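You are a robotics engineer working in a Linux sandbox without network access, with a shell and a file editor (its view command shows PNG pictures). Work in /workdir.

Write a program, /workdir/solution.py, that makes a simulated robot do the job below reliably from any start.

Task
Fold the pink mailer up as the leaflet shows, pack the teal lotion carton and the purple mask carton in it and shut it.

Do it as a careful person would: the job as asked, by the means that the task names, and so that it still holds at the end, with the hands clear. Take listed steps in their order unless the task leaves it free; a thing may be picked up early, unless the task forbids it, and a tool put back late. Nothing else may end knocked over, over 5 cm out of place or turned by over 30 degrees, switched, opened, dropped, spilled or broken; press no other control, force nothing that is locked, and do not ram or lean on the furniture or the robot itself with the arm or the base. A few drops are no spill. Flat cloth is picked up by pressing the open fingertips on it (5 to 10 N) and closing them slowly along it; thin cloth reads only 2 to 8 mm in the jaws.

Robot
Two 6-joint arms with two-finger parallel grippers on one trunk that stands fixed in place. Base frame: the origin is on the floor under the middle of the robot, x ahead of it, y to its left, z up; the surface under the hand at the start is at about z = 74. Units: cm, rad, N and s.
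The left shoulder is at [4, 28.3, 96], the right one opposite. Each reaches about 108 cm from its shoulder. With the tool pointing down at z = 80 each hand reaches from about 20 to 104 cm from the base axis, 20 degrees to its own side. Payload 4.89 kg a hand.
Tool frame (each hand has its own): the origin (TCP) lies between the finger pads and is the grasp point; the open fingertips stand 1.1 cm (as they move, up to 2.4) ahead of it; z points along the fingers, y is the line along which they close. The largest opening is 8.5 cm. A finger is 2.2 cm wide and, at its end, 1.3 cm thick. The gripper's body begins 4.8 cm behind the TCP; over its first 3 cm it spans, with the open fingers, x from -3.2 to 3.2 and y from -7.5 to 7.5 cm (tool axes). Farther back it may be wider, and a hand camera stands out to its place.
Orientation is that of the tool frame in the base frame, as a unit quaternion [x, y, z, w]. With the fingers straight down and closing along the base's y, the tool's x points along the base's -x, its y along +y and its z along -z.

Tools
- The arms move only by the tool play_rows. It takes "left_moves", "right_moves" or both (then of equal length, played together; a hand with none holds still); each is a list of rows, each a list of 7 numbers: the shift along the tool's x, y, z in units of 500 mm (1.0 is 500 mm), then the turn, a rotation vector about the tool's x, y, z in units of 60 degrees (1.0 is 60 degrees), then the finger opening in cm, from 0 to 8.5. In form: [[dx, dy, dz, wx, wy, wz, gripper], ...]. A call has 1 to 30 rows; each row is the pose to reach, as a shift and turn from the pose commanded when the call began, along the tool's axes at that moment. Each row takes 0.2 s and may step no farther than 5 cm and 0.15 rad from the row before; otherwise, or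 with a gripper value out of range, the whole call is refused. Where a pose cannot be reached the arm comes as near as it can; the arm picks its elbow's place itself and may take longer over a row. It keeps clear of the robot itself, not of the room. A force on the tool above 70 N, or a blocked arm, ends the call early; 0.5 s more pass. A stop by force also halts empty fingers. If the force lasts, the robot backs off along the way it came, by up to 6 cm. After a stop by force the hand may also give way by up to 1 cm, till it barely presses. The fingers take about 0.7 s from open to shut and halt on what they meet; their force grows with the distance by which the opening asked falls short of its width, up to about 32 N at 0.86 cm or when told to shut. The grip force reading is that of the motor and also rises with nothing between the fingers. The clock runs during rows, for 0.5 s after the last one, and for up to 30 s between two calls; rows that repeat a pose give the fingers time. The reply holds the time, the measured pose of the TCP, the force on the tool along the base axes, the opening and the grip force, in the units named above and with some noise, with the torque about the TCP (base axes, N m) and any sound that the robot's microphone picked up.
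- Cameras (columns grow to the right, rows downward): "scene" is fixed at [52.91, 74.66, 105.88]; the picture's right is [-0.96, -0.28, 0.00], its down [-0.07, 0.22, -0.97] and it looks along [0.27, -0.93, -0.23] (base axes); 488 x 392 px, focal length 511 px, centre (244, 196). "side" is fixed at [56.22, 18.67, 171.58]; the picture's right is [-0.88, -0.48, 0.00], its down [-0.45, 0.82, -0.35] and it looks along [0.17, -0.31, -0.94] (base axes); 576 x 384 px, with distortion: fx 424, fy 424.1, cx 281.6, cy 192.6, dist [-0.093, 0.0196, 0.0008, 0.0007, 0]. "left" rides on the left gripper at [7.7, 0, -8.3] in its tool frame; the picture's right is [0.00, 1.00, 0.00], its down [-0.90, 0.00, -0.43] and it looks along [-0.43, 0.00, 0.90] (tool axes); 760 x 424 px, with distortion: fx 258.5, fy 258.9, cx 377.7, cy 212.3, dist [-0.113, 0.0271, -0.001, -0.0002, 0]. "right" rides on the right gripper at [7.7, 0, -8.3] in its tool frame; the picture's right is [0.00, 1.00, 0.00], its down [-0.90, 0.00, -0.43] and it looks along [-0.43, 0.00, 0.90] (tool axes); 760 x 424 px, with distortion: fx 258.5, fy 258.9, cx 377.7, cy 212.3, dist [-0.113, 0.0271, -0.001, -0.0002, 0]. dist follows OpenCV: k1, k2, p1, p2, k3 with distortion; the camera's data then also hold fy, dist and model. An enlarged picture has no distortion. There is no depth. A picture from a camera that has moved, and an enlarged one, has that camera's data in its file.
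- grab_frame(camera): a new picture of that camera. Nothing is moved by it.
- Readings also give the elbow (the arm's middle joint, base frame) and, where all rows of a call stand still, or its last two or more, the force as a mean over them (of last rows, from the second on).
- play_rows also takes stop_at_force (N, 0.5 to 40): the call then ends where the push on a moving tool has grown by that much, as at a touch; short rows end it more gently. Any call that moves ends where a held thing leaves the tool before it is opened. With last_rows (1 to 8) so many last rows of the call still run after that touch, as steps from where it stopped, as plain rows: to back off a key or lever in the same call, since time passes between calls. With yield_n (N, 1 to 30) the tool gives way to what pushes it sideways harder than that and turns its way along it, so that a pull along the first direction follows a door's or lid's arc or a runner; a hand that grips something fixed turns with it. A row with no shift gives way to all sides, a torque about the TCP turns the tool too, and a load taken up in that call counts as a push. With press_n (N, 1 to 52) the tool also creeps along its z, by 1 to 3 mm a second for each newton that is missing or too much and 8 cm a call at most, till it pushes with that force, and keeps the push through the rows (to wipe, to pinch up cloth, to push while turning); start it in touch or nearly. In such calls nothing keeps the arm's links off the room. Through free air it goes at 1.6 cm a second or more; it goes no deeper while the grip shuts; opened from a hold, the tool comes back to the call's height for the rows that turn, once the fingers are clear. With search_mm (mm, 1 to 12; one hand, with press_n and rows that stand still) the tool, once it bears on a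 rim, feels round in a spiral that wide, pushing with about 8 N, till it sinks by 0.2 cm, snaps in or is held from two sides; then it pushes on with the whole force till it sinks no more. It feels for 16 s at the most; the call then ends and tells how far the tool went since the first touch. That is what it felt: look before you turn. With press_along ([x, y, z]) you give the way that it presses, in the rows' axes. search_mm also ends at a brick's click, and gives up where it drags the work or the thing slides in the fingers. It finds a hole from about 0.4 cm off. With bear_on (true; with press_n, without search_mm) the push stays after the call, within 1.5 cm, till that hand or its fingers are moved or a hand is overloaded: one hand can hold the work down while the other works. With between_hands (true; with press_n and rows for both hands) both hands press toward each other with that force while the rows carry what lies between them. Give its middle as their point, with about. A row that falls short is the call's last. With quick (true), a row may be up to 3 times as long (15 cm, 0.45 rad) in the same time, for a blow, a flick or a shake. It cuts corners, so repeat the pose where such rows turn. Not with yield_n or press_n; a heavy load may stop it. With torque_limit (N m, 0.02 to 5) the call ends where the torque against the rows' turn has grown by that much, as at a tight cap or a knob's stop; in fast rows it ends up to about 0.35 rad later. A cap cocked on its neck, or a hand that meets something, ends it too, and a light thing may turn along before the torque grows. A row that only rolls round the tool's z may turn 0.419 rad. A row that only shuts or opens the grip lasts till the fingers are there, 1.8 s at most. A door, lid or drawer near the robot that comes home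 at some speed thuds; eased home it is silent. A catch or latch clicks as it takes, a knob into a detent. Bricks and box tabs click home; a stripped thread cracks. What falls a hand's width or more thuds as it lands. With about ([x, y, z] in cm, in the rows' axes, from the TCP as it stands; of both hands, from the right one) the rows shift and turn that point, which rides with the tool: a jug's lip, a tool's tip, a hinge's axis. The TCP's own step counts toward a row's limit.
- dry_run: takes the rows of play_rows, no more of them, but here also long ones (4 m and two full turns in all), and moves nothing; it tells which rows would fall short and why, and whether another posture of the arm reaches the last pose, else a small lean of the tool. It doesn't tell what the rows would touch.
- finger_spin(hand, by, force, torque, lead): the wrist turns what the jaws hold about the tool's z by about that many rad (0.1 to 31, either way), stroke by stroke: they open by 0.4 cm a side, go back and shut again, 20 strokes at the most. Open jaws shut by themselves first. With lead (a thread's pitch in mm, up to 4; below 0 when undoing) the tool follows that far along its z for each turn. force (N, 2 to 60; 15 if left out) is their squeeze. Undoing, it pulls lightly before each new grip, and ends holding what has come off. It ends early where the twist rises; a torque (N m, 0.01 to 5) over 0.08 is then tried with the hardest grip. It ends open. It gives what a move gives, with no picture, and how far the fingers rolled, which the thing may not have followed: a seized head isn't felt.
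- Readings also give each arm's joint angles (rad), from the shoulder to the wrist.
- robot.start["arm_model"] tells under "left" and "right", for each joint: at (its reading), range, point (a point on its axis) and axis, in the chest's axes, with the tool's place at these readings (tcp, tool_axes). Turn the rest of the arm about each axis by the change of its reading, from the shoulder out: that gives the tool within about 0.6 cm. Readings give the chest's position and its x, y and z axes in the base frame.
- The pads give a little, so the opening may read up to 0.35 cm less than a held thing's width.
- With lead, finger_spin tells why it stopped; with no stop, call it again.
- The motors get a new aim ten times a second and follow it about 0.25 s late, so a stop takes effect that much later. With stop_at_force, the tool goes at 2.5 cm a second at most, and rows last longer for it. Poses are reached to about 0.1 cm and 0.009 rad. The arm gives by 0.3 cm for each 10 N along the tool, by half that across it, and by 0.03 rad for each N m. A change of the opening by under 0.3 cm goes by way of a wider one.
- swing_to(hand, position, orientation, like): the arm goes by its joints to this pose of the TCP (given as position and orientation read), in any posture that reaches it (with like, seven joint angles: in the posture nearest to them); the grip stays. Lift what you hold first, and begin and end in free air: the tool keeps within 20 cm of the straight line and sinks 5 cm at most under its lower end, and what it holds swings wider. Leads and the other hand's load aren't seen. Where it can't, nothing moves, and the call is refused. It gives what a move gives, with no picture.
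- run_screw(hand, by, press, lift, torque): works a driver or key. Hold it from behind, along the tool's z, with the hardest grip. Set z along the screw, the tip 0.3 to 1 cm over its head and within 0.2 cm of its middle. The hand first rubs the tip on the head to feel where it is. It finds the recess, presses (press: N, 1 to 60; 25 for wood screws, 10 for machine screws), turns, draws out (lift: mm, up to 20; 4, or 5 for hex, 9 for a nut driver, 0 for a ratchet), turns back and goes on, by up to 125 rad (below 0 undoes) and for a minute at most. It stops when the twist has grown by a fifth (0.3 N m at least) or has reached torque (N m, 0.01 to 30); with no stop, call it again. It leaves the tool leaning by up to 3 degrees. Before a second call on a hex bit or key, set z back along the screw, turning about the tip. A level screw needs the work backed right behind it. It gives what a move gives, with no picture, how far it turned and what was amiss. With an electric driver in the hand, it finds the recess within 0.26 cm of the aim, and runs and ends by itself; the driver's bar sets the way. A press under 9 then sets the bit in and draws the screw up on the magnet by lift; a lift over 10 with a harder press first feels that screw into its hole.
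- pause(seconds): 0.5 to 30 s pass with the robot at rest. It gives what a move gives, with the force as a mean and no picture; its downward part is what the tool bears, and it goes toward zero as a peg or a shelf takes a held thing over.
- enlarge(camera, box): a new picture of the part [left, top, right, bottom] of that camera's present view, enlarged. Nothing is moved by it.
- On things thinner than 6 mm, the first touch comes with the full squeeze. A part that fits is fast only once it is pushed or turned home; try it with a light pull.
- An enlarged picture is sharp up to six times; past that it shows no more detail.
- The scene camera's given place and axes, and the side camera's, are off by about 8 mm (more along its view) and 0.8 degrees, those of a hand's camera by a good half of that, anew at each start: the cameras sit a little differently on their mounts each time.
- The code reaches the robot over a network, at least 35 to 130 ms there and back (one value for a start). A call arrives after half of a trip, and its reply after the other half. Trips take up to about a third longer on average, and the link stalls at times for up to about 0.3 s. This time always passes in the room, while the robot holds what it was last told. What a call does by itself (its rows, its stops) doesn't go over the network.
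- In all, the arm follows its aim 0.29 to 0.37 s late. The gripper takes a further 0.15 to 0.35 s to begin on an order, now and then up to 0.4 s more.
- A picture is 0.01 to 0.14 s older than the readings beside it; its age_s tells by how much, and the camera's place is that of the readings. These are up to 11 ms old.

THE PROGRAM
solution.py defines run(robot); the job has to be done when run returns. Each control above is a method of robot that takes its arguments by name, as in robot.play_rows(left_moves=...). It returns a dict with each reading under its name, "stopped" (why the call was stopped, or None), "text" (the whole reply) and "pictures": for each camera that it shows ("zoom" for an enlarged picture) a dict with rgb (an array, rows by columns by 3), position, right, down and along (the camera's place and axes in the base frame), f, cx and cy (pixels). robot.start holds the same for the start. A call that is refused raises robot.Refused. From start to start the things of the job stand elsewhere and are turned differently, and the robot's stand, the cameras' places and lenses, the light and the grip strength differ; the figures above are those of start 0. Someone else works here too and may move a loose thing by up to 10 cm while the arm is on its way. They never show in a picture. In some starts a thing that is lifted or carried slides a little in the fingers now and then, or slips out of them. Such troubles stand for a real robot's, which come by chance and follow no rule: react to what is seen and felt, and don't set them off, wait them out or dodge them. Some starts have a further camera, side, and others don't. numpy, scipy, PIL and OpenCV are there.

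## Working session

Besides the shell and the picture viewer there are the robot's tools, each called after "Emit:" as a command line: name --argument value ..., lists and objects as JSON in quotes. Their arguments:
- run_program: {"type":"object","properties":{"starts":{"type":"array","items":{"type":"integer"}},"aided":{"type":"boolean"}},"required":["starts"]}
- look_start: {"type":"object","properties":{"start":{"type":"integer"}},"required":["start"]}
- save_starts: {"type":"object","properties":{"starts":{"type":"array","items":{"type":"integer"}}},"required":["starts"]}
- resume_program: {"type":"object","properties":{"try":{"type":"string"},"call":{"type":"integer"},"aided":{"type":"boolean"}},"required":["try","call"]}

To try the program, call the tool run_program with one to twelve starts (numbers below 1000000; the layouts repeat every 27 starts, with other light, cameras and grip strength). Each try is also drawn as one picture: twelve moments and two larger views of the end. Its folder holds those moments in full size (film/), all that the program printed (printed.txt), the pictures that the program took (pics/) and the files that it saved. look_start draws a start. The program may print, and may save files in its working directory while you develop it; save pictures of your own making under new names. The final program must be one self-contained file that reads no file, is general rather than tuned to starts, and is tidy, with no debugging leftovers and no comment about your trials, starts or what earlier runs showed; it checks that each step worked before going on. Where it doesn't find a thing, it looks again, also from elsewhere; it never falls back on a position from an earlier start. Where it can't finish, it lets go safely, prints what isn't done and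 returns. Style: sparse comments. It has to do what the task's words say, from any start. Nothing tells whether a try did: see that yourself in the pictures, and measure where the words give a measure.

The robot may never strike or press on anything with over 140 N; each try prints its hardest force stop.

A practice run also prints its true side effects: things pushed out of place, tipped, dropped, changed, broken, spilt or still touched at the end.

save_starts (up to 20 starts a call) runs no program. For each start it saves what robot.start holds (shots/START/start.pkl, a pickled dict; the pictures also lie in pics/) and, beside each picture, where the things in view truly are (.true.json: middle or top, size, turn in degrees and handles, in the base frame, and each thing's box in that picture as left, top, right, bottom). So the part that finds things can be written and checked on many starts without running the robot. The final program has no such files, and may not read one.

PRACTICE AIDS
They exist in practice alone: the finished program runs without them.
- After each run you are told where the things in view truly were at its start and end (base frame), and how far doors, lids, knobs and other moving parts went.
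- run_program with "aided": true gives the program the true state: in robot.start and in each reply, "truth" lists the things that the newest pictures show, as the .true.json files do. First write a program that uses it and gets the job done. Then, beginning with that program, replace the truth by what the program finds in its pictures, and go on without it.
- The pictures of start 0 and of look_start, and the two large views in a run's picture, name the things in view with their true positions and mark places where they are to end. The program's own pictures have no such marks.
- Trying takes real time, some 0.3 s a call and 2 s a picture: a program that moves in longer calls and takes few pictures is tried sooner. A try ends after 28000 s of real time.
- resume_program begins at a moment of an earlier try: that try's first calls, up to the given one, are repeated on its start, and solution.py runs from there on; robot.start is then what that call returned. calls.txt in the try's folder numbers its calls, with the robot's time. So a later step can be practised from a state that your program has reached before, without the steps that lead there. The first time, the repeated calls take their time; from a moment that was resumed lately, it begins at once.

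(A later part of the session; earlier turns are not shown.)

```bash
cd /workdir; cat dev/core.py
```

```text
import re

import cv2
import numpy as np
from scipy.spatial.transform import Rotation as Rot

HANDS = ('left', 'right')
HAND = {-1: 'left', 1: 'right'}
UP = np.array([0., 0., 1.])
DOWN = np.diag([-1., 1., -1.])
SHUT, OPEN = 0., 8.5
CARD = .24


class Trouble(Exception):
    """A step went wrong and may be tried again."""


class Defeat(Exception):
    """A step has run out of tries."""


def vec(*v):
    return np.array(v, float)


def unit(v):
    return np.asarray(v, float) / np.linalg.norm(v)


def sin(deg):
    return np.sin(np.radians(deg))


def cos(deg):
    return np.cos(np.radians(deg))


def wrap(deg):
    return (deg + 180) % 360 - 180


def rotv(v):
    return cv2.Rodrigues(np.asarray(v, float))[0]


def rz(deg):
    return rotv([0, 0, np.radians(deg)])


def turn_between(a, b):
    return Rot.from_matrix(a.T @ b).as_rotvec()


def split(R):
    """Tool orientation as a lean vector and a roll from straight down."""
    axis = np.cross(UP, -R[:, 2])
    size = np.linalg.norm(axis)
    lean = axis / size * np.arctan2(size, -R[2, 2]) if size > 1e-9 else np.zeros(3)
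    Z = rotv(-lean) @ R @ DOWN
    return np.r_[lean[:2], np.arctan2(Z[1, 0], Z[0, 0])]


def join(a):
    return rotv([a[0], a[1], 0]) @ rotv([0, 0, a[2]]) @ DOWN


def tip_length(grip):
    return np.sqrt(5.7 ** 2 - max(grip / 2 - .68, 0) ** 2) - 3.31


def tip(point, R, grip=SHUT):
    """Pose that puts the middle of the fingertips at the point."""
    return point - R[:, 2] * tip_length(grip), R, grip


def against(point, normal, R, grip=SHUT):
    """Pose in which the fingertips just touch the face with this outward normal."""
    x, y, z = np.abs(normal @ R)
    return tip(point + normal * (1.1 * x + grip / 2 * y + max(.75 * y, 1.3 * y - .6 * z)), R, grip)


def shifted(pose, by):
    return pose[0] + by, pose[1], pose[2]


def backed(pose, by):
    return shifted(pose, -by * pose[1][:, 2])


def swung(pose, pivot, axis, deg):
    R = rotv(axis * np.radians(deg))
    return pivot + R @ (pose[0] - pivot), R @ pose[1], pose[2]


def as_row(start, pose):
    shift, turn = (pose[0] - start[0]) @ start[1] / 50, turn_between(start[1], pose[1]) / np.radians(60)
    return [float(v) for v in (*shift, *turn, np.clip(pose[2], SHUT, OPEN))]


class Place:
    """Frame on the table: x to the right (mirrored for side -1), y ahead, z up."""

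    def __init__(self, origin, yaw=-90., side=1):
        self.origin, self.yaw, self.side = np.asarray(origin, float), yaw, side
        self.axes = rz(yaw) @ np.diag([side, 1., 1.])

    def on(self, side):
        return Place(self.origin, self.yaw, side)

    def at(self, *p):
        return self.origin + self.axes @ vec(*p)

    def dir(self, *v):
        return self.axes @ vec(*v)

    def local(self, p):
        return (np.asarray(p) - self.origin) @ self.axes

    def tool(self, toward=0., lean=0., roll=0.):
        """Tool leaning toward an azimuth; at roll 0 its camera is on the near side, at 90 toward +x."""
        axis = np.cross(UP, self.dir(cos(toward), sin(toward), 0))
        return rotv(axis * np.radians(lean)) @ rz(self.yaw + 90 + self.side * roll) @ DOWN


class Arms:
    def __init__(self, robot):
        self.robot, self.last = robot, robot.start
        self.aim = {}
        for h in HANDS:
            grip = self.opening(h)
            self.aim[h] = (*self.pose(h), min(grip, OPEN) if grip > .45 else SHUT)

    def pose(self, h):
        return vec(*self.last[h + '_position']), Rot.from_quat(self.last[h + '_orientation']).as_matrix()

    def opening(self, h):
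        return self.last[h + '_opening']

    def fingertips(self, h):
        p, R, grip = self.aim[h]
        return p + R[:, 2] * tip_length(grip)

    def force(self, h):
        return vec(*self.last.get(h + '_mean force', self.last[h + '_ft_force']))

    def rows(self, ways, step, turn):
        now = {h: self.aim[h] for h in ways}
        rows = {h: [] for h in ways}
        for k in range(max(map(len, ways.values()))):
            goal = {h: w[min(k, len(w) - 1)] for h, w in ways.items()}
            ends = {h: (split(now[h][1]), split(goal[h][1])) for h in ways}
            n = max(max(np.linalg.norm(goal[h][0] - now[h][0]) / step, np.linalg.norm(b - a) * 1.15 / turn)
                    for h, (a, b) in ends.items())
            n = max(1, int(np.ceil(n - 1e-6)))
            for h, (a, b) in ends.items():
                (p, _, g), (q, _, e) = now[h], goal[h]
                rows[h] += [(p + (q - p) * t, join(a + (b - a) * t), g + (e - g) * t) for t in np.arange(1, n + 1) / n]
            now = goal
        return rows

    def move(self, ways, step=3.5, turn=.14, settle=0, carrying=False, **options):
        """Play waypoints (position, orientation, opening) per hand; returns why it stopped, if it did."""
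        rows = {h: r + r[-1:] * settle for h, r in self.rows(ways, step, turn).items()}
        while any(rows.values()):
            moves = {h + '_moves': [as_row(self.aim[h], pose) for pose in r[:30]] for h, r in rows.items()}
            self.last = reply = self.robot.play_rows(**moves, **options)
            stopped, played = reply['stopped'], max(map(len, moves.values()))
            if stopped:
                row = re.search(r'row (\d+)', stopped)
                played = min(played, int(row.group(1))) if row else played
            elif any('out of reach' in key for key in reply):
                stopped = 'out of reach'
            for h, r in rows.items():
                goal = r[played - 1]
                self.aim[h] = (*self.pose(h), goal[2]) if stopped or 'press_n' in options else goal
            if stopped and (carrying or 'left the tool' not in stopped):
                return stopped
            if stopped:
                rows = self.rows({h: r[played - 1:] for h, r in rows.items()}, step * 1.01, turn * 1.01)
            else:
                rows = {h: r[played:] for h, r in rows.items()}

    def rest(self, ways, **options):
        """End in free air, where the measured pose is the commanded one; a press leaves the two apart."""
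        self.run(ways, settle=2, **options)
        for h in ways:
            self.aim[h] = (*self.pose(h), self.aim[h][2])

    def run(self, ways, **options):
        stopped = self.move(ways, **options)
        if stopped:
            raise Trouble(f'a move was stopped: {stopped}')

    def go(self, h, *way, **options):
        self.run({h: way}, **options)

    def both(self, left, right, **options):
        self.run({'left': left, 'right': right}, **options)

    def touch(self, h, *way, newtons=3, step=.35):
        return bool(self.move({h: way}, step=step, stop_at_force=newtons))

    def ease(self, h, *way, short=0.):
        """Move slowly through what should be free air, up to this distance from the end."""
        if self.touch(h, *way, newtons=5, step=1) and np.linalg.norm(self.aim[h][0] - way[-1][0]) > short:
            raise Trouble(f'the {h} hand met something unexpected')

    def reaches(self, h, *way):
        rows = self.rows({h: way}, 60, .8)[h]
        try:
            return 'every row is in reach' in self.robot.dry_run(**{h + '_moves': [as_row(self.aim[h], r) for r in rows]})['text']
        except self.robot.Refused:
            return False

    def grip(self, h, opening):
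        self.go(h, (*self.aim[h][:2], opening), settle=1)
        return self.opening(h)

    def shift(self, h, by, **options):
        return self.go(h, shifted(self.aim[h], by), **options)

    def wait(self, seconds):
        self.last = self.robot.pause(seconds=seconds)

    def bear(self, h, newtons):
        """Press straight down and keep pressing."""
        along = [float(v) for v in -UP @ self.aim[h][1]]
        self.go(h, self.aim[h], settle=6, press_n=newtons, press_along=along, bear_on=True)
```

```bash
cd /workdir; sed -n 1,329p dev/job.py
```

```text
SURVEY = [((22, 62, 37), (-90, 10, 0)), ((22, 76, 34), (0, 0, 90)), ((22, 76, 34), (0, 0, -90))]
SECOND_SURVEY = [((36, 60, 40), (-90, 15, 0)), ((13, 64, 41), (-90, 15, 0)), ((34, 72, 37), (0, 0, 90))]
PRESS_POINTS = [(18.5, 0), (-18.5, 0), (12, 0), (-12, 0), (0, -8.5), (6, -8.5), (-6, -8.5), (0, 23.5),
                (5, 18.5), (-5, 18.5), (0, 13), (6, 8), (-6, 8), (6, 0), (-6, 0)]
MIDDLE = (0, 4.5, 0)
HANDLES = {'front': 6, 'left inner': 2.5, 'right inner': 2.5}
BOARD_POSES = [(0, 0, 1), (0, 23, 2.6), (22, 0, 1.4), (40, 0, 1.6)]
FREE = {'x': 9, 'y': 9, 'yaw': 20}
ROLLED = {'outer': 90, 'top': 84, 'inner': 96, 'front ear': 90, 'back ear': 90}
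LIDS = [{'lid': a, 'flap': b} for a, b in ((90, 88), (0, 45), (30, 50), (58, 65), (0, 0), (25, 0), (55, 0))]


def flap_crease(lid):
    return vec(5.3 - 9.96 * sin(lid), 6.22 + 9.96 * cos(lid))


def on_wall(frame, out, up, tilt, grip=SHUT):
    """Pose with the jaws astride a wall that stands at this tilt on the frame's x axis."""
    return (*tip(frame.at(0, -out, up), frame.tool(-90, 90 - tilt, 90))[:2], grip)


def on_board(leaflet, along, height, lean, twist=0., grip=SHUT):
    """Pose with the fingertips against the leaflet's board."""
    board, slope = place_of(leaflet), LEAFLET.slope
    normal = board.dir(0, -sin(slope), cos(slope))
    point = board.at(along, height * cos(slope), .4 + height * sin(slope))
    return against(point, normal, rotv(normal * np.radians(-twist)) @ board.tool(-90, lean), grip)


def within_reach(side, p):
    return np.hypot(p[0] - 4, p[1] + 28.3 * side) < 91


def on_side(side, angles):
    return {f'{HAND[side]} {part}': angle for part, angle in angles.items()}


def looseness(state):
    """How far each entry of the mailer's state may be from what is expected."""
    spread = dict(FREE)
    for wall in ('front', 'back'):
        if state.get(wall):
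            spread[wall] = 8
            spread.update({f'{h} {wall} ear': 12 for h in HANDS if not state.get(h + ' outer')})
    if state.get('back'):
        spread.update({part: 12 if abs(state.get(part, 0)) > 20 else 2 for part in ('lid', 'flap', 'left wing', 'right wing')})
    spread.update({h + ' outer': 4 for h in HANDS if state.get(h + ' outer')})
    spread.update({h + ' inner': 10 for h in HANDS if state.get(h + ' inner') and not state.get(h + ' outer')})
    return spread


def near(a, b, distance, angle):
    return np.linalg.norm((a.origin - b.origin)[:2]) < distance and abs(wrap(a.yaw - b.yaw)) < angle


class Job:
    def __init__(self, robot):
        self.robot, self.arms = robot, Arms(robot)
        self.cameras = {h: Camera() for h in HANDS}
        self.top, self.cartons, self.strength = 74., {}, 56
        self.spot = self.mailer = self.leaflet = self.taken = self.grasp = None

    # Looking

    def look(self, *hands):
        return [View(self.robot.grab_frame(camera=h)['pictures'][h], self.cameras[h]) for h in hands or HANDS]

    def tour(self, stops):
        views, floor = [], Place([0, 0, self.top])
        for point, lean in stops:
            self.arms.both(*([tip(floor.on(side).at(*point), floor.on(side).tool(*lean))] for side in HAND), step=4.5, settle=2)
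            views += self.look()
        return views

    def survey(self):
        """Find the blank, calibrate both hand cameras on its outline, then find the rest."""
        anywhere = {'x': 78, 'y': 0, 'z': self.top, 'yaw': 0}
        for stops in (SURVEY, SECOND_SURVEY, SURVEY):
            views = self.tour(stops)
            for camera in self.cameras.values():
                camera.mount = np.zeros(6)
            guess = search(MAILER, views, anywhere, np.arange(52, 102, 2.5), np.arange(-40, 41, 2.5), np.arange(0, 360, 10))
            self.mailer, quality = fit(MAILER, views, guess, FREE, calibrate=True)
            self.edge = table_edge(views, self.top)
            if quality > .65 and self.edge:
                break
        else:
            raise Trouble('the flat mailer or the table edge is not found')
        self.see_leaflet(views)
        self.home = self.leaflet and dict(self.leaflet)
        known = Plan.cover(MAILER, self.mailer)
        for carton in (TEAL, PURPLE):
            self.cartons[carton] = anywhere
            self.find_carton(carton, views)
            known |= Plan.cover(carton, self.cartons[carton])
        self.clutter = Plan.clutter(views, self.top, known) & (Plan.x > self.edge + 1)
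        blocked = Plan.y[self.clutter & (Plan.x < self.edge + 28) & (Plan.distance(known) > 4)]
        right, left = blocked[blocked < -15].max(initial=-75), blocked[blocked > 15].min(initial=75)
        centre = np.clip(0, right + 41, left - 41) if left - right > 82 else (left + right) / 2
        self.spot = Place([self.edge + 7.6, centre, self.top], -90)
        self.reversed = Place([max(self.edge + 12.5, 72.5), centre, self.top], 90)

    def see_leaflet(self, views):
        guess = self.leaflet or {'x': self.edge + 43, 'y': 0, 'z': self.top, 'yaw': -90}
        xs, ys = (np.arange(-r, r + 1, 1.5) for r in ((12, 12) if self.leaflet else (19.5, 42)))
        guess = search(LEAFLET, views, guess, guess['x'] + xs, guess['y'] + ys, guess['yaw'] + np.arange(-45, 46, 5))
        found, quality = fit(LEAFLET, views, guess, FREE)
        if quality > .5:
            self.leaflet = found
        return quality > .5

    def see_carton(self, carton, views, radius):
        state = self.cartons[carton]
        for wide in (False, True):
            if wide:
                xs, ys = (np.arange(max(state[k] - radius, a), min(state[k] + radius, b), 1.5) for k, a, b in (('x', 50, 112), ('y', -62, 62)))
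                state = search(carton, views, state, xs, ys, np.arange(0, 180, 15))
            found, quality = fit(carton, views, state, FREE, reaches=(9, 6, 4, 3, 3))
            if quality > .45 and agreement(carton, views, found) > 9:
                self.cartons[carton] = found
                return True
        return False

    def find_carton(self, carton, views):
        if not (self.see_carton(carton, views, 70) or any(self.see_carton(carton, self.tour(s), 70) for s in (SECOND_SURVEY, SURVEY))):
            raise Trouble(f'the {carton.name} is not found')

    def see_mailer(self, views, options=({},), radius=14, good=.55):
        """Fit each set of crease angles and keep the one that the pictures bear out, the first if in doubt."""
        for wide in (False, True):
            fits = []
            for option in options:
                guess = {**self.mailer, **option}
                if wide:
                    steps = np.arange(-radius, radius + 1, 2.)
                    guess = search(MAILER, views, guess, guess['x'] + steps, guess['y'] + steps, guess['yaw'] + np.arange(-48, 49, 6))
                state, quality = fit(MAILER, views, guess, looseness(guess))
                fits.append((agreement(MAILER, views, state) + 4 * (not fits), quality, state))
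            _, quality, state = max(fits, key=lambda f: f[0])
            if quality > good:
                self.mailer = state
                return True
        return False

    def locate(self, *options):
        """Stand by and find the mailer; from elsewhere if that fails."""
        self.stand_by()
        self.views = self.look()
        if not self.see_mailer(self.views, options or ({},)):
            self.views = self.tour(SECOND_SURVEY)
            self.stand_by()
            if not self.see_mailer(self.views, options or ({},), 24):
                raise Trouble('the mailer is not found in the shape expected')
        return place_of(self.mailer)

    def confirm(self, *hands):
        """The mailer's place once it is held; it must not have been moved since the last look."""
        before = place_of(self.mailer)
        if not self.see_mailer(self.look(*hands)):
            return before
        if not near(before, place_of(self.mailer), 1.6, 6):
            raise Trouble('the mailer has moved')
        return place_of(self.mailer)

    def glance(self, side, *options):
        """Look with one hand while the other holds on."""
        self.stand_by(side)
        if not self.see_mailer(self.look(HAND[side]), options):
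            raise Trouble('the mailer is not seen')

    # Common moves

    def stand_by(self, *sides):
        frames = [self.spot.on(side) for side in sides or HAND]
        self.arms.rest({HAND[f.side]: [tip(f.at(25, -8, 22), f.tool(-20, 25))] for f in frames})

    def retreat(self):
        """Put back what was taken, let go and back both hands out along their fingers, then up."""
        arms = self.arms
        if self.taken and arms.opening(self.taken[0]) > 2.5:
            hand, pose = self.taken
            rise = max(self.top + 11 - arms.aim[hand][0][2], 0)
            arms.move({hand: [shifted(arms.aim[hand], rise * UP), shifted(pose, 10 * UP), shifted(pose, 1.5 * UP)]}, step=2)
            arms.touch(hand, pose)
        self.taken = None
        for hand in sorted(HANDS, key=lambda h: -arms.aim[h][0][2]):
            p, R = arms.pose(hand)
            arms.aim[hand] = p, R, arms.aim[hand][2]
            if .1 < arms.opening(hand) < 6:
                arms.move({hand: [(p, R, max(arms.opening(hand) + 1, 2.5))]}, settle=2)
            out = backed(arms.aim[hand], 7)
            arms.move({hand: [out, shifted(out, UP * np.clip(self.top + 26 - out[0][2], 0, 16))]}, step=2)

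    def persist(self, what, step, done, tries=3):
        for _ in range(tries):
            try:
                step()
            except Trouble as trouble:
                print(f'{what}: {trouble}')
                self.retreat()
            if done():
                return
        raise Defeat(f'could not {what}')

    # Cartons

    def grasps(self, carton, state, leans):
        for lean in leans:
            for yaw in sorted((wrap(state['yaw']), wrap(state['yaw'] + 180)), key=abs):
                for side in sorted(HAND, key=lambda s: s * state['y']):
                    if abs(yaw) < 125:
                        yield HAND[side], yaw, lean

    def grasp_pose(self, carton, state, yaw, lean):
        frame = place_of({**state, 'yaw': yaw - 90})
        return tip(frame.at(0, -max(lean - 15, 0) / 8, .35 + 1.1 * sin(lean)), frame.tool(-90, lean), carton.width)

    def choose_grasp(self, carton, state, leans):
        for hand, yaw, lean in self.grasps(carton, state, leans):
            pose = self.grasp_pose(carton, state, yaw, lean)
            if self.arms.reaches(hand, shifted(pose, 9 * UP), pose):
                return hand, yaw, lean

    def pick(self, carton, leans):
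        """Take the carton across its width; gives the hand and the tool's lean."""
        arms, wide = self.arms, min(carton.width + 3, OPEN)
        state = self.cartons[carton]
        grasp = self.choose_grasp(carton, state, leans)
        if not grasp:
            raise Trouble(f'the {carton.name} is out of reach')
        hand, yaw, lean = grasp
        pose = (*self.grasp_pose(carton, state, yaw, lean)[:2], wide)
        arms.go(hand, shifted(pose, UP * 20 - 5 * vec(1, 0, 0)), shifted(pose, 9 * UP), settle=2)
        self.see_carton(carton, self.look(hand), 14)
        now = self.cartons[carton]
        yaw += (now['yaw'] - yaw + 90) % 180 - 90
        if np.hypot(now['x'] - state['x'], now['y'] - state['y']) > 2 or abs(yaw - grasp[1]) > 15:
            raise Trouble(f'the {carton.name} has moved')
        pose = (*self.grasp_pose(carton, now, yaw, lean)[:2], wide)
        arms.go(hand, shifted(pose, 3 * UP), step=2.5)
        arms.ease(hand, pose)
        if abs(arms.grip(hand, carton.width - 1) - carton.width) > .55:
            arms.grip(hand, wide)
            raise Trouble(f'the {carton.name} is not in the fingers')
        self.taken = hand, arms.aim[hand]
        arms.shift(hand, 3.5 * UP, step=1.5, carrying=True)
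        return hand, lean

    def work_zone(self):
        """Table cells over which the blank and the fingers will pass."""
        x, y = Plan.x - self.edge, Plan.y - self.spot.origin[1]
        zone = (np.abs(y) < 36) & (x < 12) | (np.hypot(x - 9.5, y) < 24.5)
        blank = place_of(self.mailer)
        for _ in range(8):
            way = self.plan_stroke(blank, self.reversed)[0]
            for blank in way:
                zone |= Plan.cover(MAILER, state_of(blank))
            if near(blank, self.reversed, 1, 2):
                break
        return zone

    def park(self, carton, zone):
        arms, state = self.arms, self.cartons[carton]
        room = np.minimum(Plan.distance(zone) - 1.5, Plan.distance(self.clutter) - 5.5)
        if self.leaflet:
            x, y = Plan.local(place_of(self.leaflet))
            room = np.minimum(room, np.maximum(np.abs(x) - LEAFLET.width / 2, -y) - 10)
        for other in set(self.cartons) - {carton}:
            room = np.minimum(room, Plan.distance(Plan.cover(other, self.cartons[other])) - 4)
        spots = [{**state, 'x': self.edge + x, 'y': y, 'yaw': 0} for x in range(12, 27, 2) for y in range(-58, 59, 2)]
        spots.sort(key=lambda s: np.hypot(s['x'] - state['x'], s['y'] - state['y']) - 30 * min(room[Plan.cover(carton, s)].min(), 0))
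        hand, lean = self.pick(carton, (carton.lean, 20, 30))
        spot = next((s for s in spots[:12] if arms.reaches(hand, self.grasp_pose(carton, s, 0, min(lean, carton.lean)))), spots[0])
        pose = (*self.grasp_pose(carton, spot, 0, lean)[:2], arms.aim[hand][2])
        arms.go(hand, shifted(pose, 3.5 * UP), shifted(pose, 1.5 * UP), step=2.5, carrying=True)
        arms.touch(hand, pose)
        self.cartons[carton], self.taken = spot, None
        arms.grip(hand, carton.width + 2)
        arms.shift(hand, 14 * UP)

    def set_aside(self, carton, zone):
        try:
            self.park(carton, zone)
        except Trouble as trouble:
            print(f'move the {carton.name} aside: {trouble}')
            self.retreat()
        self.locate()
        self.see_leaflet(self.views)
        self.find_carton(carton, self.views)

    def clear_way(self):
        """Move aside each carton that is in the way or too far off for packing."""
        for carton in self.cartons:
            def clear():
                state = self.cartons[carton]
                return (Plan.distance(self.work_zone())[Plan.cover(carton, state)].min() > .5
                        and self.choose_grasp(carton, state, [carton.lean]))

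            if not clear():
                self.persist(f'move the {carton.name} aside', lambda: self.set_aside(carton, self.work_zone()), clear, 4)

    def put_in(self, carton):
        """The teal carton goes on the floor against the back wall, the purple one across it."""
        arms = self.arms
        hand, _ = self.pick(carton, [carton.lean])
        side, grip = -1 if hand == 'left' else 1, arms.aim[hand][2]
        y, z, lean, roll = (.4, .78, 10, 0) if carton is TEAL else (-.5, 4.1, 20, 90)

        def at(frame, x, y, z):
            return (*tip(frame.at(x, y, z), frame.tool(-90, lean, roll), carton.width)[:2], grip)

        frame = place_of(self.mailer).on(side)
        arms.go(hand, at(frame, 23, -1, 4.5), at(frame, 17, -1, 8.3), step=2.5, settle=2, carrying=True)
        self.see_mailer(self.look(HAND[-side]))
        frame = place_of(self.mailer).on(side)
        arms.go(hand, at(frame, 17, -1, 8.3), at(frame, 0, -1, 8.3), at(frame, 0, y, 7.8), step=2, carrying=True)
        arms.touch(hand, at(frame, 0, y, z), step=.6)
        if arms.pose(hand)[0][2] > at(frame, 0, y, z + .9)[0][2]:
            raise Trouble(f'the {carton.name} does not go in')
        self.taken = None
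        arms.grip(hand, carton.width + 1)
        arms.go(hand, backed(arms.aim[hand], 2), backed(arms.aim[hand], 12), step=2)

    def is_inside(self, carton, box):
        frame = box.on(-1 if box.origin[1] > 0 else 1)
        hand = HAND[frame.side]
        self.arms.go(hand, tip(frame.at(2, 1, 26), frame.tool(-90, 10)), settle=2)
```

```bash
cd /workdir; sed -n 620,1017p dev/job.py
```

```text
        for side, track in zip(HAND, tracks):
            rolls = np.linspace(-turn / 2, turn / 2, len(track)) * side
            ways.append([against(p, UP, self.spot.on(side).tool(-45, 24, r)) for p, r in zip(track, rolls)])
        arms.both(*([shifted(w[0], 11 * UP)] for w in ways), settle=2)
        if not caught:
            self.confirm()
        arms.both(*([shifted(w[0], 2.5 * UP)] for w in ways), step=2.5)
        if arms.move({h: [shifted(w[0], .6 * UP)] for h, w in zip(HANDS, ways)}, step=1, stop_at_force=5):
            raise Trouble('something lies on the blank')
        if not (arms.move({h: [shifted(w[0], -.75 * UP)] for h, w in zip(HANDS, ways)}, step=.4, settle=1)
                or arms.move({h: [shifted(p, -.75 * UP) for p in w[1:]] for h, w in zip(HANDS, ways)}, step=.8, settle=1)):
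            self.mailer.update(state_of(way[-1]))
        arms.run({h: [shifted(arms.aim[h], rise * UP) for rise in (.75, 1.5, 2.8, 11)] for h in HANDS})

    def bring_to_edge(self):
        def in_place():
            blank = self.locate()
            off = blank.origin - self.reversed.origin
            self.see_leaflet(self.views)
            for carton in self.cartons:
                self.see_carton(carton, self.views, 12)
            return abs(wrap(blank.yaw - self.reversed.yaw)) < 6 and abs(off[0]) < 1.5 and abs(off[1]) < 2.5

        def stroke():
            if self.catch(.6):
                self.free_blank()
            self.clear_way()
            self.slide(self.reversed)

        self.free_blank()
        if not in_place():
            self.persist('slide the blank to the edge', stroke, in_place, 8)

    def carry(self):
        """Carry the mailer by its upright tuck flap to where its front wall overhangs the table."""
        arms, box, goal = self.arms, place_of(self.mailer), self.spot
        side = -1 if box.origin[1] > 0 else 1
        hand, turn = HAND[side], wrap(goal.yaw - box.yaw)
        if abs(turn) > 150 and turn * side > 0:
            turn -= 360 * side
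        rolls = [wrap(box.yaw + k) for k in (0, 180)]
        R = rz(min(rolls, key=lambda r: max(abs(r), abs(r + turn)) - .3 * side * r)) @ DOWN
        flap = MAILER.point(self.mailer, 'flap', 0, 26.5)
        arms.go(hand, shifted(arms.aim[hand], 6 * UP), tip(flap + 6 * UP, R, OPEN), tip(flap + 1 * UP, R, OPEN))
        arms.ease(hand, tip(flap - 3.2 * UP, R, OPEN))
        self.pinch(hand)
        held = box.local(arms.aim[hand][0]) * [1, 0, 1] + [0, 5.45, 0]
        way = [(Place(goal.origin, box.yaw + turn * t).at(*held) + 1.2 * UP, rz(turn * t) @ R, SHUT) for t in np.linspace(0, 1, 2 + int(abs(turn) / 16))]
        arms.go(hand, shifted(arms.aim[hand], 1.2 * UP), *way, shifted(way[-1], -1.2 * UP), step=1.6, turn=.1, settle=1, carrying=True)
        self.mailer.update(state_of(goal))
        arms.grip(hand, OPEN)
        arms.shift(hand, 7 * UP)

    def put_in_place(self, depth=3.5, angle=9):
        def in_place():
            off = place_of(self.mailer).origin - self.spot.origin
            return abs(off[0]) < depth and abs(off[1]) < 3.5 and abs(wrap(self.mailer['yaw'] - self.spot.yaw)) < angle

        if not in_place() and max(abs(self.mailer.get(part, 0)) for part in ('lid', 'flap')) < 15:
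            self.persist('carry the mailer into place', self.carry, lambda: self.locate() and in_place(), 4)
        return place_of(self.mailer)

    # Holding

    def pinch(self, hand):
        if not .1 < self.arms.grip(hand, SHUT) < .7:
            raise Trouble('the card is not between the fingers')

    def hold_front(self, side, slack=3., height=2.8, opening=4.5):
        """The hand opposite the working side pinches the front wall and presses the box down."""
        box = self.put_in_place()
        arms, frame, hand = self.arms, box.on(side), HAND[-side]
        pose = (*tip(frame.at(-2.7, -5.15, height), frame.tool(180, 30, -90), 4.5)[:2], opening)
        pose = swung(pose, box.at(0, -5.15, .12), box.dir(1, 0, 0), slack)
        lean = frame.dir(0, -6.1 * cos(min(self.mailer['front'] + slack, 90)), 0)
        arms.go(hand, shifted(backed(pose, 10), frame.dir(0, -1, 0)), shifted(backed(pose, 5), lean), step=2.5)
        arms.ease(hand, shifted(backed(pose, 2), lean), pose)
        self.pinch(hand)
        arms.bear(hand, 14)
        return self.confirm(HAND[side]).on(side)

    def hold_top(self, side):
        """Two fingertips press on a side wall's outer edge, clear of the lid."""
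        arms, frame, hand = self.arms, self.put_in_place().on(side), HAND[side]
        pose = tip(frame.at(9.45, -1.2, 6.2), frame.tool(0, 18, 90), 5)
        arms.go(hand, shifted(pose, frame.dir(4, 0, 8)), shifted(pose, .8 * UP), step=2.5, settle=1)
        arms.bear(hand, 20)
        return self.confirm(HAND[-side]).on(-side)

    def lift_off(self, hand):
        pose = self.arms.aim[hand]
        self.arms.go(hand, shifted(pose, .8 * UP), shifted(pose, 2 * UP), shifted(backed(pose, 6), 8 * UP))

    def let_go(self, hand, opening=4.5, back=9):
        self.arms.grip(hand, opening)
        self.arms.go(hand, backed(self.arms.aim[hand], back), step=2.5)

    # Folding

    def fold_wall(self, wall):
        """Lift the near wall where it overhangs the table and crease it well past upright."""
        arms, side = self.arms, -1 if self.mailer['y'] > 0 else 1
        pusher, holder = HAND[side], HAND[-side]
        length, x, low, overlap, turn = (21.45, -4.5, 56, 2.4, 180) if wall == 'back' else (6.05, -6.3, 35, 1.8, 0)
        frame = Place(place_of(self.mailer).origin, self.mailer['yaw'] - turn, side)
        hold = against(frame.at(-13.4, 2.3, CARD), UP, frame.tool(180, 56, 90))
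        arms.go(holder, shifted(hold, 10 * UP), shifted(hold, 1 * UP), settle=1)
        arms.bear(holder, 22)
        frame = Place(self.confirm(pusher).origin, self.mailer['yaw'] - turn, side)

        def push(angle, radius):
            normal = frame.dir(0, -sin(angle), -cos(angle))
            point = frame.at(x, -5.15 - radius * cos(angle), .12 + radius * sin(angle)) + normal * .12
            return against(point, normal, frame.tool(-90, np.interp(angle, [35, 80, 95, 150], [35, low, low, 35])))

        far = length - overlap + .9
        under = shifted(push(0, far), -(1.45 * overlap + 1.2) * UP)
        before = shifted(under, frame.dir(0, -3.5, 0))
        arms.go(pusher, shifted(before, 14 * UP), before, settle=1)
        arms.ease(pusher, under, short=1.2)
        arms.go(pusher, *[push(a, far) for a in (0, 15, 30, 45, 60, 75, 85)], *[push(a, 4.4) for a in range(90, 140, 8)], step=1.4)
        arms.go(pusher, push(165, 4.4), step=.4)
        arms.wait(10)
        arms.go(pusher, *[push(a, 4.4) for a in np.linspace(165, 70, 6)], backed(push(70, 4.4), 6), step=1.2)
        self.lift_off(holder)

    def raise_wall(self, wall):
        def fold():
            if wall == 'front':
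                self.put_in_place(.7, 4)
            elif not self.mailer.get(wall):
                self.bring_to_edge()
            self.fold_wall(wall)

        def upright():
            ears = {f'{h} {wall} ear': -12 for h in HANDS}
            self.locate(*[{wall: a, **ears} for a in (88, 70, 45)], {wall: 0, **dict.fromkeys(ears, 0)})
            return self.mailer[wall] > 80

        self.persist(f'fold the {wall} wall up', fold, upright)

    def fold_ears(self, frame):
        arms, hand = self.arms, HAND[frame.side]

        def push(end, angle):
            toward, lean, roll, radius, z = (-20, 12, 0, 3.2, 2.4) if end < 0 else (
                np.interp(angle, [45, 75, 110, 145], v) for v in
                ([0, -25, -55, -75], [48, 37, 26, 24], [90, 62, 25, 0], [3.9, 3.7, 3.2, 3.2], [1.9, 2.2, 2.4, 2.4]))
            normal = frame.dir(sin(angle), end * cos(angle), 0)
            point = frame.at(8.49 + radius * cos(angle), end * (5.3 - radius * sin(angle)), z) + normal * .12
            return against(point, normal, frame.tool(toward, lean, roll))

        start = shifted(push(1, -30), frame.dir(0, 2, 0))
        outside = shifted(start, frame.dir(6, 0, 1))
        arms.go(hand, shifted(outside, frame.dir(4, -6, 6)), outside, start, step=2.5)
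        arms.go(hand, *[push(1, a) for a in np.linspace(-30, 158, 13)], step=.8)
        arms.wait(5)
        arms.go(hand, *[push(1, a) for a in (140, 120, 100, 80)], step=.45)
        arms.shift(hand, frame.dir(2.3, 0, 0))
        start = shifted(push(-1, -30), frame.dir(0, -2, 0))
        arms.go(hand, shifted(arms.aim[hand], frame.dir(0, -2, 7)), shifted(start, 7 * UP), start, step=2.5)
        arms.go(hand, *[push(-1, a) for a in np.linspace(-30, 158, 13)], step=.8)
        arms.wait(5)
        arms.go(hand, *[push(-1, a) for a in (140, 120, 100, 80)], step=.45)
        arms.go(hand, shifted(arms.aim[hand], frame.dir(1.5, 0, 0)), shifted(arms.aim[hand], frame.dir(3.5, 0, 7)), step=2)

    def turn_ears_in(self, side):
        def fold():
            self.fold_ears(self.hold_front(side))
            self.let_go(HAND[-side])

        def folded():
            self.locate(*[on_side(side, {'front ear': a, 'back ear': b}) for a in (85, 20) for b in (85, 20)])
            return min(self.mailer[f'{HAND[side]} {wall} ear'] for wall in ('front', 'back')) > 60

        self.persist(f'fold the {HAND[side]} ears in', fold, folded)

    def right_back_wall(self, frame):
        """Push the lid from behind until the back wall stands upright."""
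        arms, hand = self.arms, HAND[frame.side]

        def push(angle):
            normal = frame.dir(0, sin(angle), -cos(angle))
            return against(frame.at(10.8, 5.15 + 11 * cos(angle), 11 * sin(angle)) + normal * .12, normal, frame.tool(0, 50, 90))

        outside = frame.dir(5, 0, 2)
        arms.go(hand, shifted(push(58), outside), push(58), *[push(a) for a in (70, 80, 90, 96)], step=2.5, settle=1)
        arms.go(hand, push(80), shifted(push(80), outside), step=2.5)

    def nudge_ears(self, frame):
        """An ear that has sprung out would jam the rising wall."""
        arms, hand = self.arms, HAND[frame.side]
        for y, z in ((-1.8, 7), (1.8, 0)):
            outside, inside = (against(frame.at(x, y, 2), frame.dir(1, 0, 0), frame.tool(-50, 28)) for x in (11, 7.9))
            arms.go(hand, shifted(outside, frame.dir(z / 3, 0, z)), outside, step=2.5)
            arms.go(hand, inside, step=.8, settle=2)
            arms.go(hand, shifted(inside, frame.dir(1.6, 0, 0)), step=.3)
        arms.go(hand, outside, shifted(outside, frame.dir(4, -2, 4)))

    def roll_side(self, frame):
        """Raise the side wall, roll its inner wall over and press the tab into its slot."""
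        arms, hand, holder = self.arms, HAND[frame.side], HAND[-frame.side]

        def lead(x, z, lean, grip):
            """Pose with the tip of the finger nearer the box at (x, z)."""
            R = rotv(np.cross(UP, frame.dir(1, 0, 0)) * np.radians(lean)) @ frame.tool(-90, 10)
            return tip(frame.at(x, -.6, z) + frame.dir(cos(lean), 0, -sin(lean)) * (grip / 2 + .375), R, grip)

        def raising(angle):
            lean, grip = np.interp(angle, [20, 90], [45, 28]), np.interp(angle, [45, 90], [0, 5.5])
            return lead(8.82 + 10.2 * cos(angle) + .5 * sin(angle), 10.2 * sin(angle) - .3 * cos(angle) - .3, lean, grip)

        def tucking(angle):
            lean, first = np.interp(angle, [0, 90, 135, 170], [28, 22, 12, 0]), min(angle, 90)
            gap = .12 + .375 * abs(cos(angle + lean))
            x = 8.82 - .68 * sin(first) - 4.1 * sin(angle) + gap * cos(angle)
            z = 6.22 + .68 * cos(first) + 4.1 * cos(angle) + gap * sin(angle)
            return lead(x, z + np.interp(angle, [150, 180], [-.3, .5]), lean, 5.5 if angle < 70 else min(5.5, (9.05 - x) / cos(lean) - .375))

        level = (*arms.pose(holder), SHUT)
        pivot = frame.at(-8.9 if self.mailer.get(holder + ' outer') else -21.5, 0, 0)
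        tilt = np.degrees(5.6 / np.linalg.norm(frame.at(21.6, 0, 0) - pivot))
        half, full = (swung(level, pivot, np.cross(frame.dir(1, 0, 0), UP), a) for a in (tilt / 2, tilt))
        under = lead(19.4, 2.1, 45, SHUT)
        outside = shifted(under, frame.dir(5.5, 0, 0))
        arms.go(hand, shifted(outside, 8 * UP), outside)
        arms.go(holder, half, full, step=.6, settle=1)
        arms.go(hand, under, step=1.5)
        arms.go(holder, half, level, step=.6)
        arms.bear(holder, 16)
        arms.go(hand, *[raising(a) for a in range(20, 91, 10)], step=1.2)
        for part in ((15, 30, 45), (60, 75, 90), (105, 120, 135)):
            arms.go(hand, *[tucking(a) for a in part], step=.5, settle=2)
        for rise in (0, .7, 1.4):
            for part in ((145, 155), (165, 172), (180,)):
                arms.go(hand, *[shifted(tucking(a), rise * UP) for a in part], step=.5, settle=2)
            if arms.grip(hand, .4) < 1.4:
                break
            arms.go(hand, *[shifted(tucking(a), (rise + .7) * UP) for a in (165, 150, 135)], step=.5, settle=2)
        else:
            raise Trouble('the inner wall has not rolled in')
        arms.shift(hand, -1.5 * UP, step=.3, settle=2)
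        arms.grip(hand, 3)
        arms.shift(hand, 6.5 * UP, step=2)

    def press_home(self, frame):
        arms, hand = self.arms, HAND[frame.side]
        pose = tip(frame.at(8.45, -.6, 6.4), frame.tool(-90, 10))
        arms.go(hand, shifted(pose, 2 * UP), settle=3)
        arms.go(hand, shifted(pose, -.85 * UP), step=.4, settle=3)
        arms.go(hand, shifted(pose, 1 * UP), shifted(pose, 7 * UP), step=1.5)

    def lock_side(self, side):
        def roll():
            frame = self.hold_front(side)
            if not self.mailer.get(HAND[-side] + ' outer'):
                self.right_back_wall(frame)
            self.nudge_ears(frame)
            self.roll_side(frame)
            self.let_go(HAND[-side])
            self.press_home(frame)

        def locked():
            others = [(0, 0, 0), (40, 0, 0), (50, 40, 40), (75, 50, 50)]
            self.locate(on_side(side, ROLLED), *[on_side(side, dict(zip(ROLLED, angles))) for angles in others])
            return self.mailer[HAND[side] + ' inner'] == ROLLED['inner'] and self.mailer[HAND[side] + ' outer'] > 85

        self.persist(f'lock the {HAND[side]} side wall', roll, locked)

    def fold_wing(self, frame):
        arms, hand = self.arms, HAND[frame.side]

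        def push(angle, radius=4.3):
            normal = frame.dir(sin(angle), cos(angle), 0)
            point = frame.at(7.7 + radius * cos(angle), np.interp(angle, [100, 170], [4.8, 5.6]) - radius * sin(angle), 11.6) + normal * .12
            toward, lean, roll = (np.interp(angle, [0, 20, 60, 100, 150], v) for v in
                                  ([0, 0, -25, -60, -85], [50, 46, 34, 26, 28], [90, 90, 60, 25, 0]))
            return against(point, normal, frame.tool(toward, lean, roll))

        start = shifted(push(0), frame.dir(0, 2.6, 0))
        outside = shifted(start, frame.dir(5, 0, 2))
        arms.go(hand, shifted(outside, frame.dir(3, -4, 4)), outside, start, step=2.5)
        for part in np.linspace(0, 180, 18).reshape(6, 3):
            arms.go(hand, *[push(a) for a in part], step=.8)
        arms.wait(4)
        out = shifted(push(85), frame.dir(2, 0, 0))
        arms.go(hand, *[push(a) for a in (160, 140, 120, 100, 85)], out, shifted(out, frame.dir(4, -3, 5)), step=1.2)

    def turn_wing_in(self, side):
        name = HAND[side] + ' wing'

        def fold():
            self.fold_wing(self.hold_front(side, -1.5, 3.9, 2.8))
            self.let_go(HAND[-side], 2.5)

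        self.persist(f'fold the {name} in', fold, lambda: self.locate(*[{name: a} for a in (96, 60, 25, 0)]) and self.mailer[name] > 84)

    def lid_angle(self):
        return self.mailer['back'] + self.mailer.get('lid', 0) - 90

    def fold_flap(self, frame):
        arms, hand = self.arms, HAND[frame.side]

        def hold(lid, lean, grip=SHUT):
            y, z = flap_crease(lid) + 2.2 * vec(-sin(lean), cos(lean))
            return (*tip(frame.at(1.5, y, z), frame.tool(-90, lean, 90), 7)[:2], grip)

        lid = max(self.lid_angle(), 0)
        lean = np.clip(lid + self.mailer.get('flap', 0), 0, 75)
        pinch = hold(lid, lean, 7)
        arms.go(hand, shifted(backed(pinch, 8), frame.dir(8, -4, 0)), backed(pinch, 6), step=2.5)
        arms.ease(hand, pinch)
        self.pinch(hand)
        way = [hold(lid + (-13 - lid) * t, lean + (81 - lean) * t) for t in np.linspace(0, 1, 13)]
        arms.go(hand, *way, step=1.5, turn=.1)
        arms.wait(8)
        arms.go(hand, hold(-8, 45), turn=.1)
        self.let_go(hand, 5)

    def shut_lid(self, frame):
        arms, hand = self.arms, HAND[frame.side]

        def jaws(lid, flap=None, lean=0.):
            """One fingertip on the lid behind the flap's crease, the other on the flap or wide open."""
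            crease, below, grip = flap_crease(lid), np.interp(lid, [0, 40], [1.3, 2.4]), OPEN
            back = crease + below * vec(sin(lid), -cos(lid)) + .12 * vec(cos(lid), sin(lid))
            if flap is not None:
                a = lid + flap
                span = back - crease - vec(.12 * cos(a) - 3.4 * sin(a), .12 * sin(a) + 3.4 * cos(a))
                lean, grip = np.degrees(np.arctan2(span[1], span[0])), np.linalg.norm(span)
            y, z = back - grip / 2 * vec(cos(lean), sin(lean))
            return tip(frame.at(0, y, z - np.interp(lid, [20, 50], [0, .45])), frame.tool(-90, lean, 90), grip)

        first = min(self.lid_angle() - 8, 45)
        above = shifted(jaws(first, lean=12), 7.5 * UP)
        arms.go(hand, shifted(above, frame.dir(8, -7, 2)), shifted(above, frame.dir(0, -4, 1)), above, step=2.5)
        arms.ease(hand, jaws(first))
        arms.go(hand, *[jaws(first + (50 - first) * t, lean=-14 * t ** .5) for t in np.linspace(0, 1, 7)], step=.8)
        for part in ((40, 52, 64, 75), (90, 100, 110)):
            arms.go(hand, *[jaws(50, a) for a in part], step=.5, turn=.07, settle=1)
        arms.go(hand, jaws(55, 110), jaws(60, 110), jaws(65, 108), step=.5, turn=.07, settle=1)
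        arms.go(hand, jaws(66, lean=20), *[jaws(a, lean=10) for a in (72, 80, 86, 91)], step=.5, turn=.07)
        arms.wait(10)
        arms.go(hand, shifted(arms.aim[hand], 2 * UP), step=1)
        arms.shift(hand, 12 * UP)

    def right_front_wall(self, frame):
        """The tuck flap spreads the front wall on its way in; push it back against the flap."""
        arms, hand = self.arms, HAND[frame.side]
        outside, home = (against(frame.at(0, y, 4.2), frame.dir(0, -1, 0), frame.tool(-90, 30)) for y in (-8.5, -5.1))
        arms.go(hand, shifted(outside, 7 * UP), outside, step=2.5)
        arms.touch(hand, home, newtons=12, step=.5)
        arms.wait(2)
        arms.go(hand, outside, shifted(outside, 9 * UP), step=1.5)

    def close(self):
        def shut():
            side = -1 if self.mailer['y'] > 0 else 1
            frame = self.hold_top(-side)
            if self.mailer.get('flap', 0) < 30:
                self.fold_flap(frame)
                self.glance(side, *LIDS[1:])
            if self.mailer['flap'] < 30:
                raise Trouble('the tuck flap is not folded')
            self.shut_lid(frame)
            self.glance(side, *LIDS)
            if self.mailer['lid'] > 75:
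                self.right_front_wall(frame)
            self.lift_off(HAND[-side])

        self.persist('shut the lid', shut, lambda: self.locate(*LIDS) and self.mailer['lid'] > 75)

    def steps(self):
        yield 'find the things', self.survey
        for wall in ('back', 'front'):
            yield f'fold the {wall} wall up', lambda: self.raise_wall(wall)
        for side in (1, -1):
            yield f'fold the {HAND[side]} ears in', lambda: self.turn_ears_in(side)
        for side in (-1, 1):
            yield f'lock the {HAND[side]} side wall', lambda: self.lock_side(side)
        for carton in (TEAL, PURPLE):
            yield f'pack the {carton.name}', lambda: self.pack(carton)
        for side in (1, -1):
            yield f'fold the {HAND[side]} wing in', lambda: self.turn_wing_in(side)
        yield 'shut the lid', self.close


def run(robot):
    job = Job(robot)
    steps = job.steps()
    for what, step in steps:
        try:
            step()
        except (Trouble, Defeat, robot.Refused) as trouble:
            print(f'Stopped: {trouble}. Not done: ' + ', '.join([what] + [later for later, _ in steps]) + '.')
            job.retreat()
            return
    print('The mailer is folded, packed and shut.')
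```

```bash
cd /workdir; cat dev/x3.py | head -60; sed -n 1,135p dev/see.py | grep -n -E "PANELS|LEAFLET|Leaflet|class |'[a-z ]+': \(" | cut -c1-220
```

```text
HOOKS = [(14.7, 6.5, 45, 65), (14.7, -6.6, -45, 65), (12.2, 12.1, 5, 55), (18.5, 6, 90, 22), (18.5, -6, -90, 22), (14.1, 17.2, 0, 22),
         (8.8, 21.5, 35, 55), (22.6, 3, 0, 22), (22.6, -3, 0, 22), (5, -12.4, -90, 22), (12.6, -11.2, -61, 22)]
def options(self, want):
    blank, board, (along, depth) = place_of(self.mailer), place_of(self.leaflet), self.catch()
    catch, out = board.at(along, 0, 0), []
    for frame in (blank.on(1), blank.on(-1)):
        for x, y, a, cone in HOOKS:
            B, n = frame.at(x, y, 0), frame.dir(cos(a), sin(a), 0)
            if B[0] < self.edge + 1.5 or board.local(B)[1] > -5: continue
            for s in np.arange(-20, 20.1, 2):
                A = board.at(s, 0, 0); u = unit(A - B)
                off = np.degrees(np.arccos([u @ n, u @ board.dir(0, 1, 0)]))
                if off[0] < cone and off[1] < 33 and np.linalg.norm(A - B) > 9:
                    d = np.cross(u, catch - B)[2]
                    out.append((want(d) - .1 * off[1] - 2 * off[0] / cone + .3 * min(np.linalg.norm(A - B), 20), d, B, n, s, u))
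    return sorted(out, key=lambda o: -o[0])
def tug(self, want):
    arms = self.arms
    for _, d, B, n, s, u in options(self, want)[:14:2]:
        side = -1 if (B + place_of(self.leaflet).at(s, 0, 0))[1] > 0 else 1
        pusher, hand = HAND[side], HAND[-side]
        stop = next((p for p in (shifted(self.on_board(self.leaflet, s, side), -k * u) for k in (.5, 3, 6)) if arms.reaches(pusher, shifted(p, 8 * UP - 3 * u), p)), None)
        f = Place(B, np.degrees(np.arctan2(u[1], u[0])) - 90, -side)
        hook = against(f.at(0, 1, 0), UP, f.tool(-70, 24))
        if stop and arms.reaches(hand, shifted(hook, 9 * UP), hook): break
    else:
        raise SystemExit('no option')
    _log(f'  TUG d={d:.1f} B={B} n={n} s={s} u={u} pusher={pusher}')
    arms.go(pusher, shifted(stop, 9 * UP - 3 * u), shifted(stop, -2 * u), stop)
    arms.go(hand, shifted(hook, 9 * UP), shifted(hook, 1.5 * UP), settle=1)
    arms.go(hand, shifted(hook, -.35 * UP), step=.5, settle=1)
    def press(by):
        pose = shifted(arms.aim[hand], -by * u)
        return arms.move({hand: [pose]}, step=.3, settle=3, press_n=24, press_along=[float(v) for v in -UP @ pose[1]], bear_on=True)
    press(0)
    base = arms.aim[hand]; out = []
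    k = top = 0
    while k < 15:
        load = -arms.force(pusher) @ u
        top = max(top, load)
        if load < top - 14: break
        by = 1.5 if load < 6 else .8
        k += by
        why = press(by)
        out.append(f"{-(arms.pose(hand)[0] - base[0]) @ u:.1f}z{(arms.pose(hand)[0] - base[0])[2]:.1f}/{arms.force(hand) @ u:.0f},{arms.force(hand)[2]:.0f}/{-arms.force(pusher) @ u:.0f}" + ('!' if why else ''))
        if why or np.linalg.norm(arms.force(hand)) > 62: break
    _log('  PULL', ' '.join(out))
    self.robot.grab_frame(camera='scene')
    p = (*arms.pose(hand), 0)
    arms.move({hand: [shifted(p, .7 * u), shifted(p, u + 2 * UP), shifted(p, 12 * UP)]}, step=1.5)
    arms.move({pusher: [shifted(stop, -2 * u + UP), shifted(stop, -5 * u + 12 * UP)]})
def _fb(self):
    for k in range(2):
        if not self.catch(): raise SystemExit('FREE')
        tug(self, lambda d: -abs(d))
        self.locate(); self.see_leaflet(self.views) or self.see_leaflet(self.tour(SURVEY[:1]))
    raise SystemExit('FREE' if not self.catch() else 'caught')
Job.free_blank = _fb
10:        'base': (None, None, None, mirrored([(8.82, -5.15), (8.82, 5.15)])),
11:        'front': ('base', (0, -5.15), (0, -1), mirrored([(8.6, -5.15), (8.6, -11.27), (1.2, -11.27), (.4, -10.4)])),
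12:        'back': ('base', (0, 5.15), (0, 1), mirrored([(8.6, 5.15), (8.6, 11.3)])),
13:        'lid': ('back', (0, 11.24), (0, 1), mirrored([(7.8, 11.24), (7.8, 21.25)])),
14:        'flap': ('lid', (0, 21.2), (0, 1), mirrored([(7.35, 21.2), (7.3, 24.9), (7., 25.7), (6.4, 26.25), (5.5, 26.5)]))}
27:PANELS = mailer_panels()
30:class Shape:
66:class Mailer(Shape):
69:        for name, (parent, point, way, _) in PANELS.items():
78:        return [np.array(PANELS[name][3]) @ R[:, :2].T + t for name, (R, t) in self.frames(state).items()]
86:class Carton(Shape):
97:class Leaflet(Shape):
108:MAILER, LEAFLET = Mailer('pink', CARD), Leaflet('pink')
135:class Camera:
```

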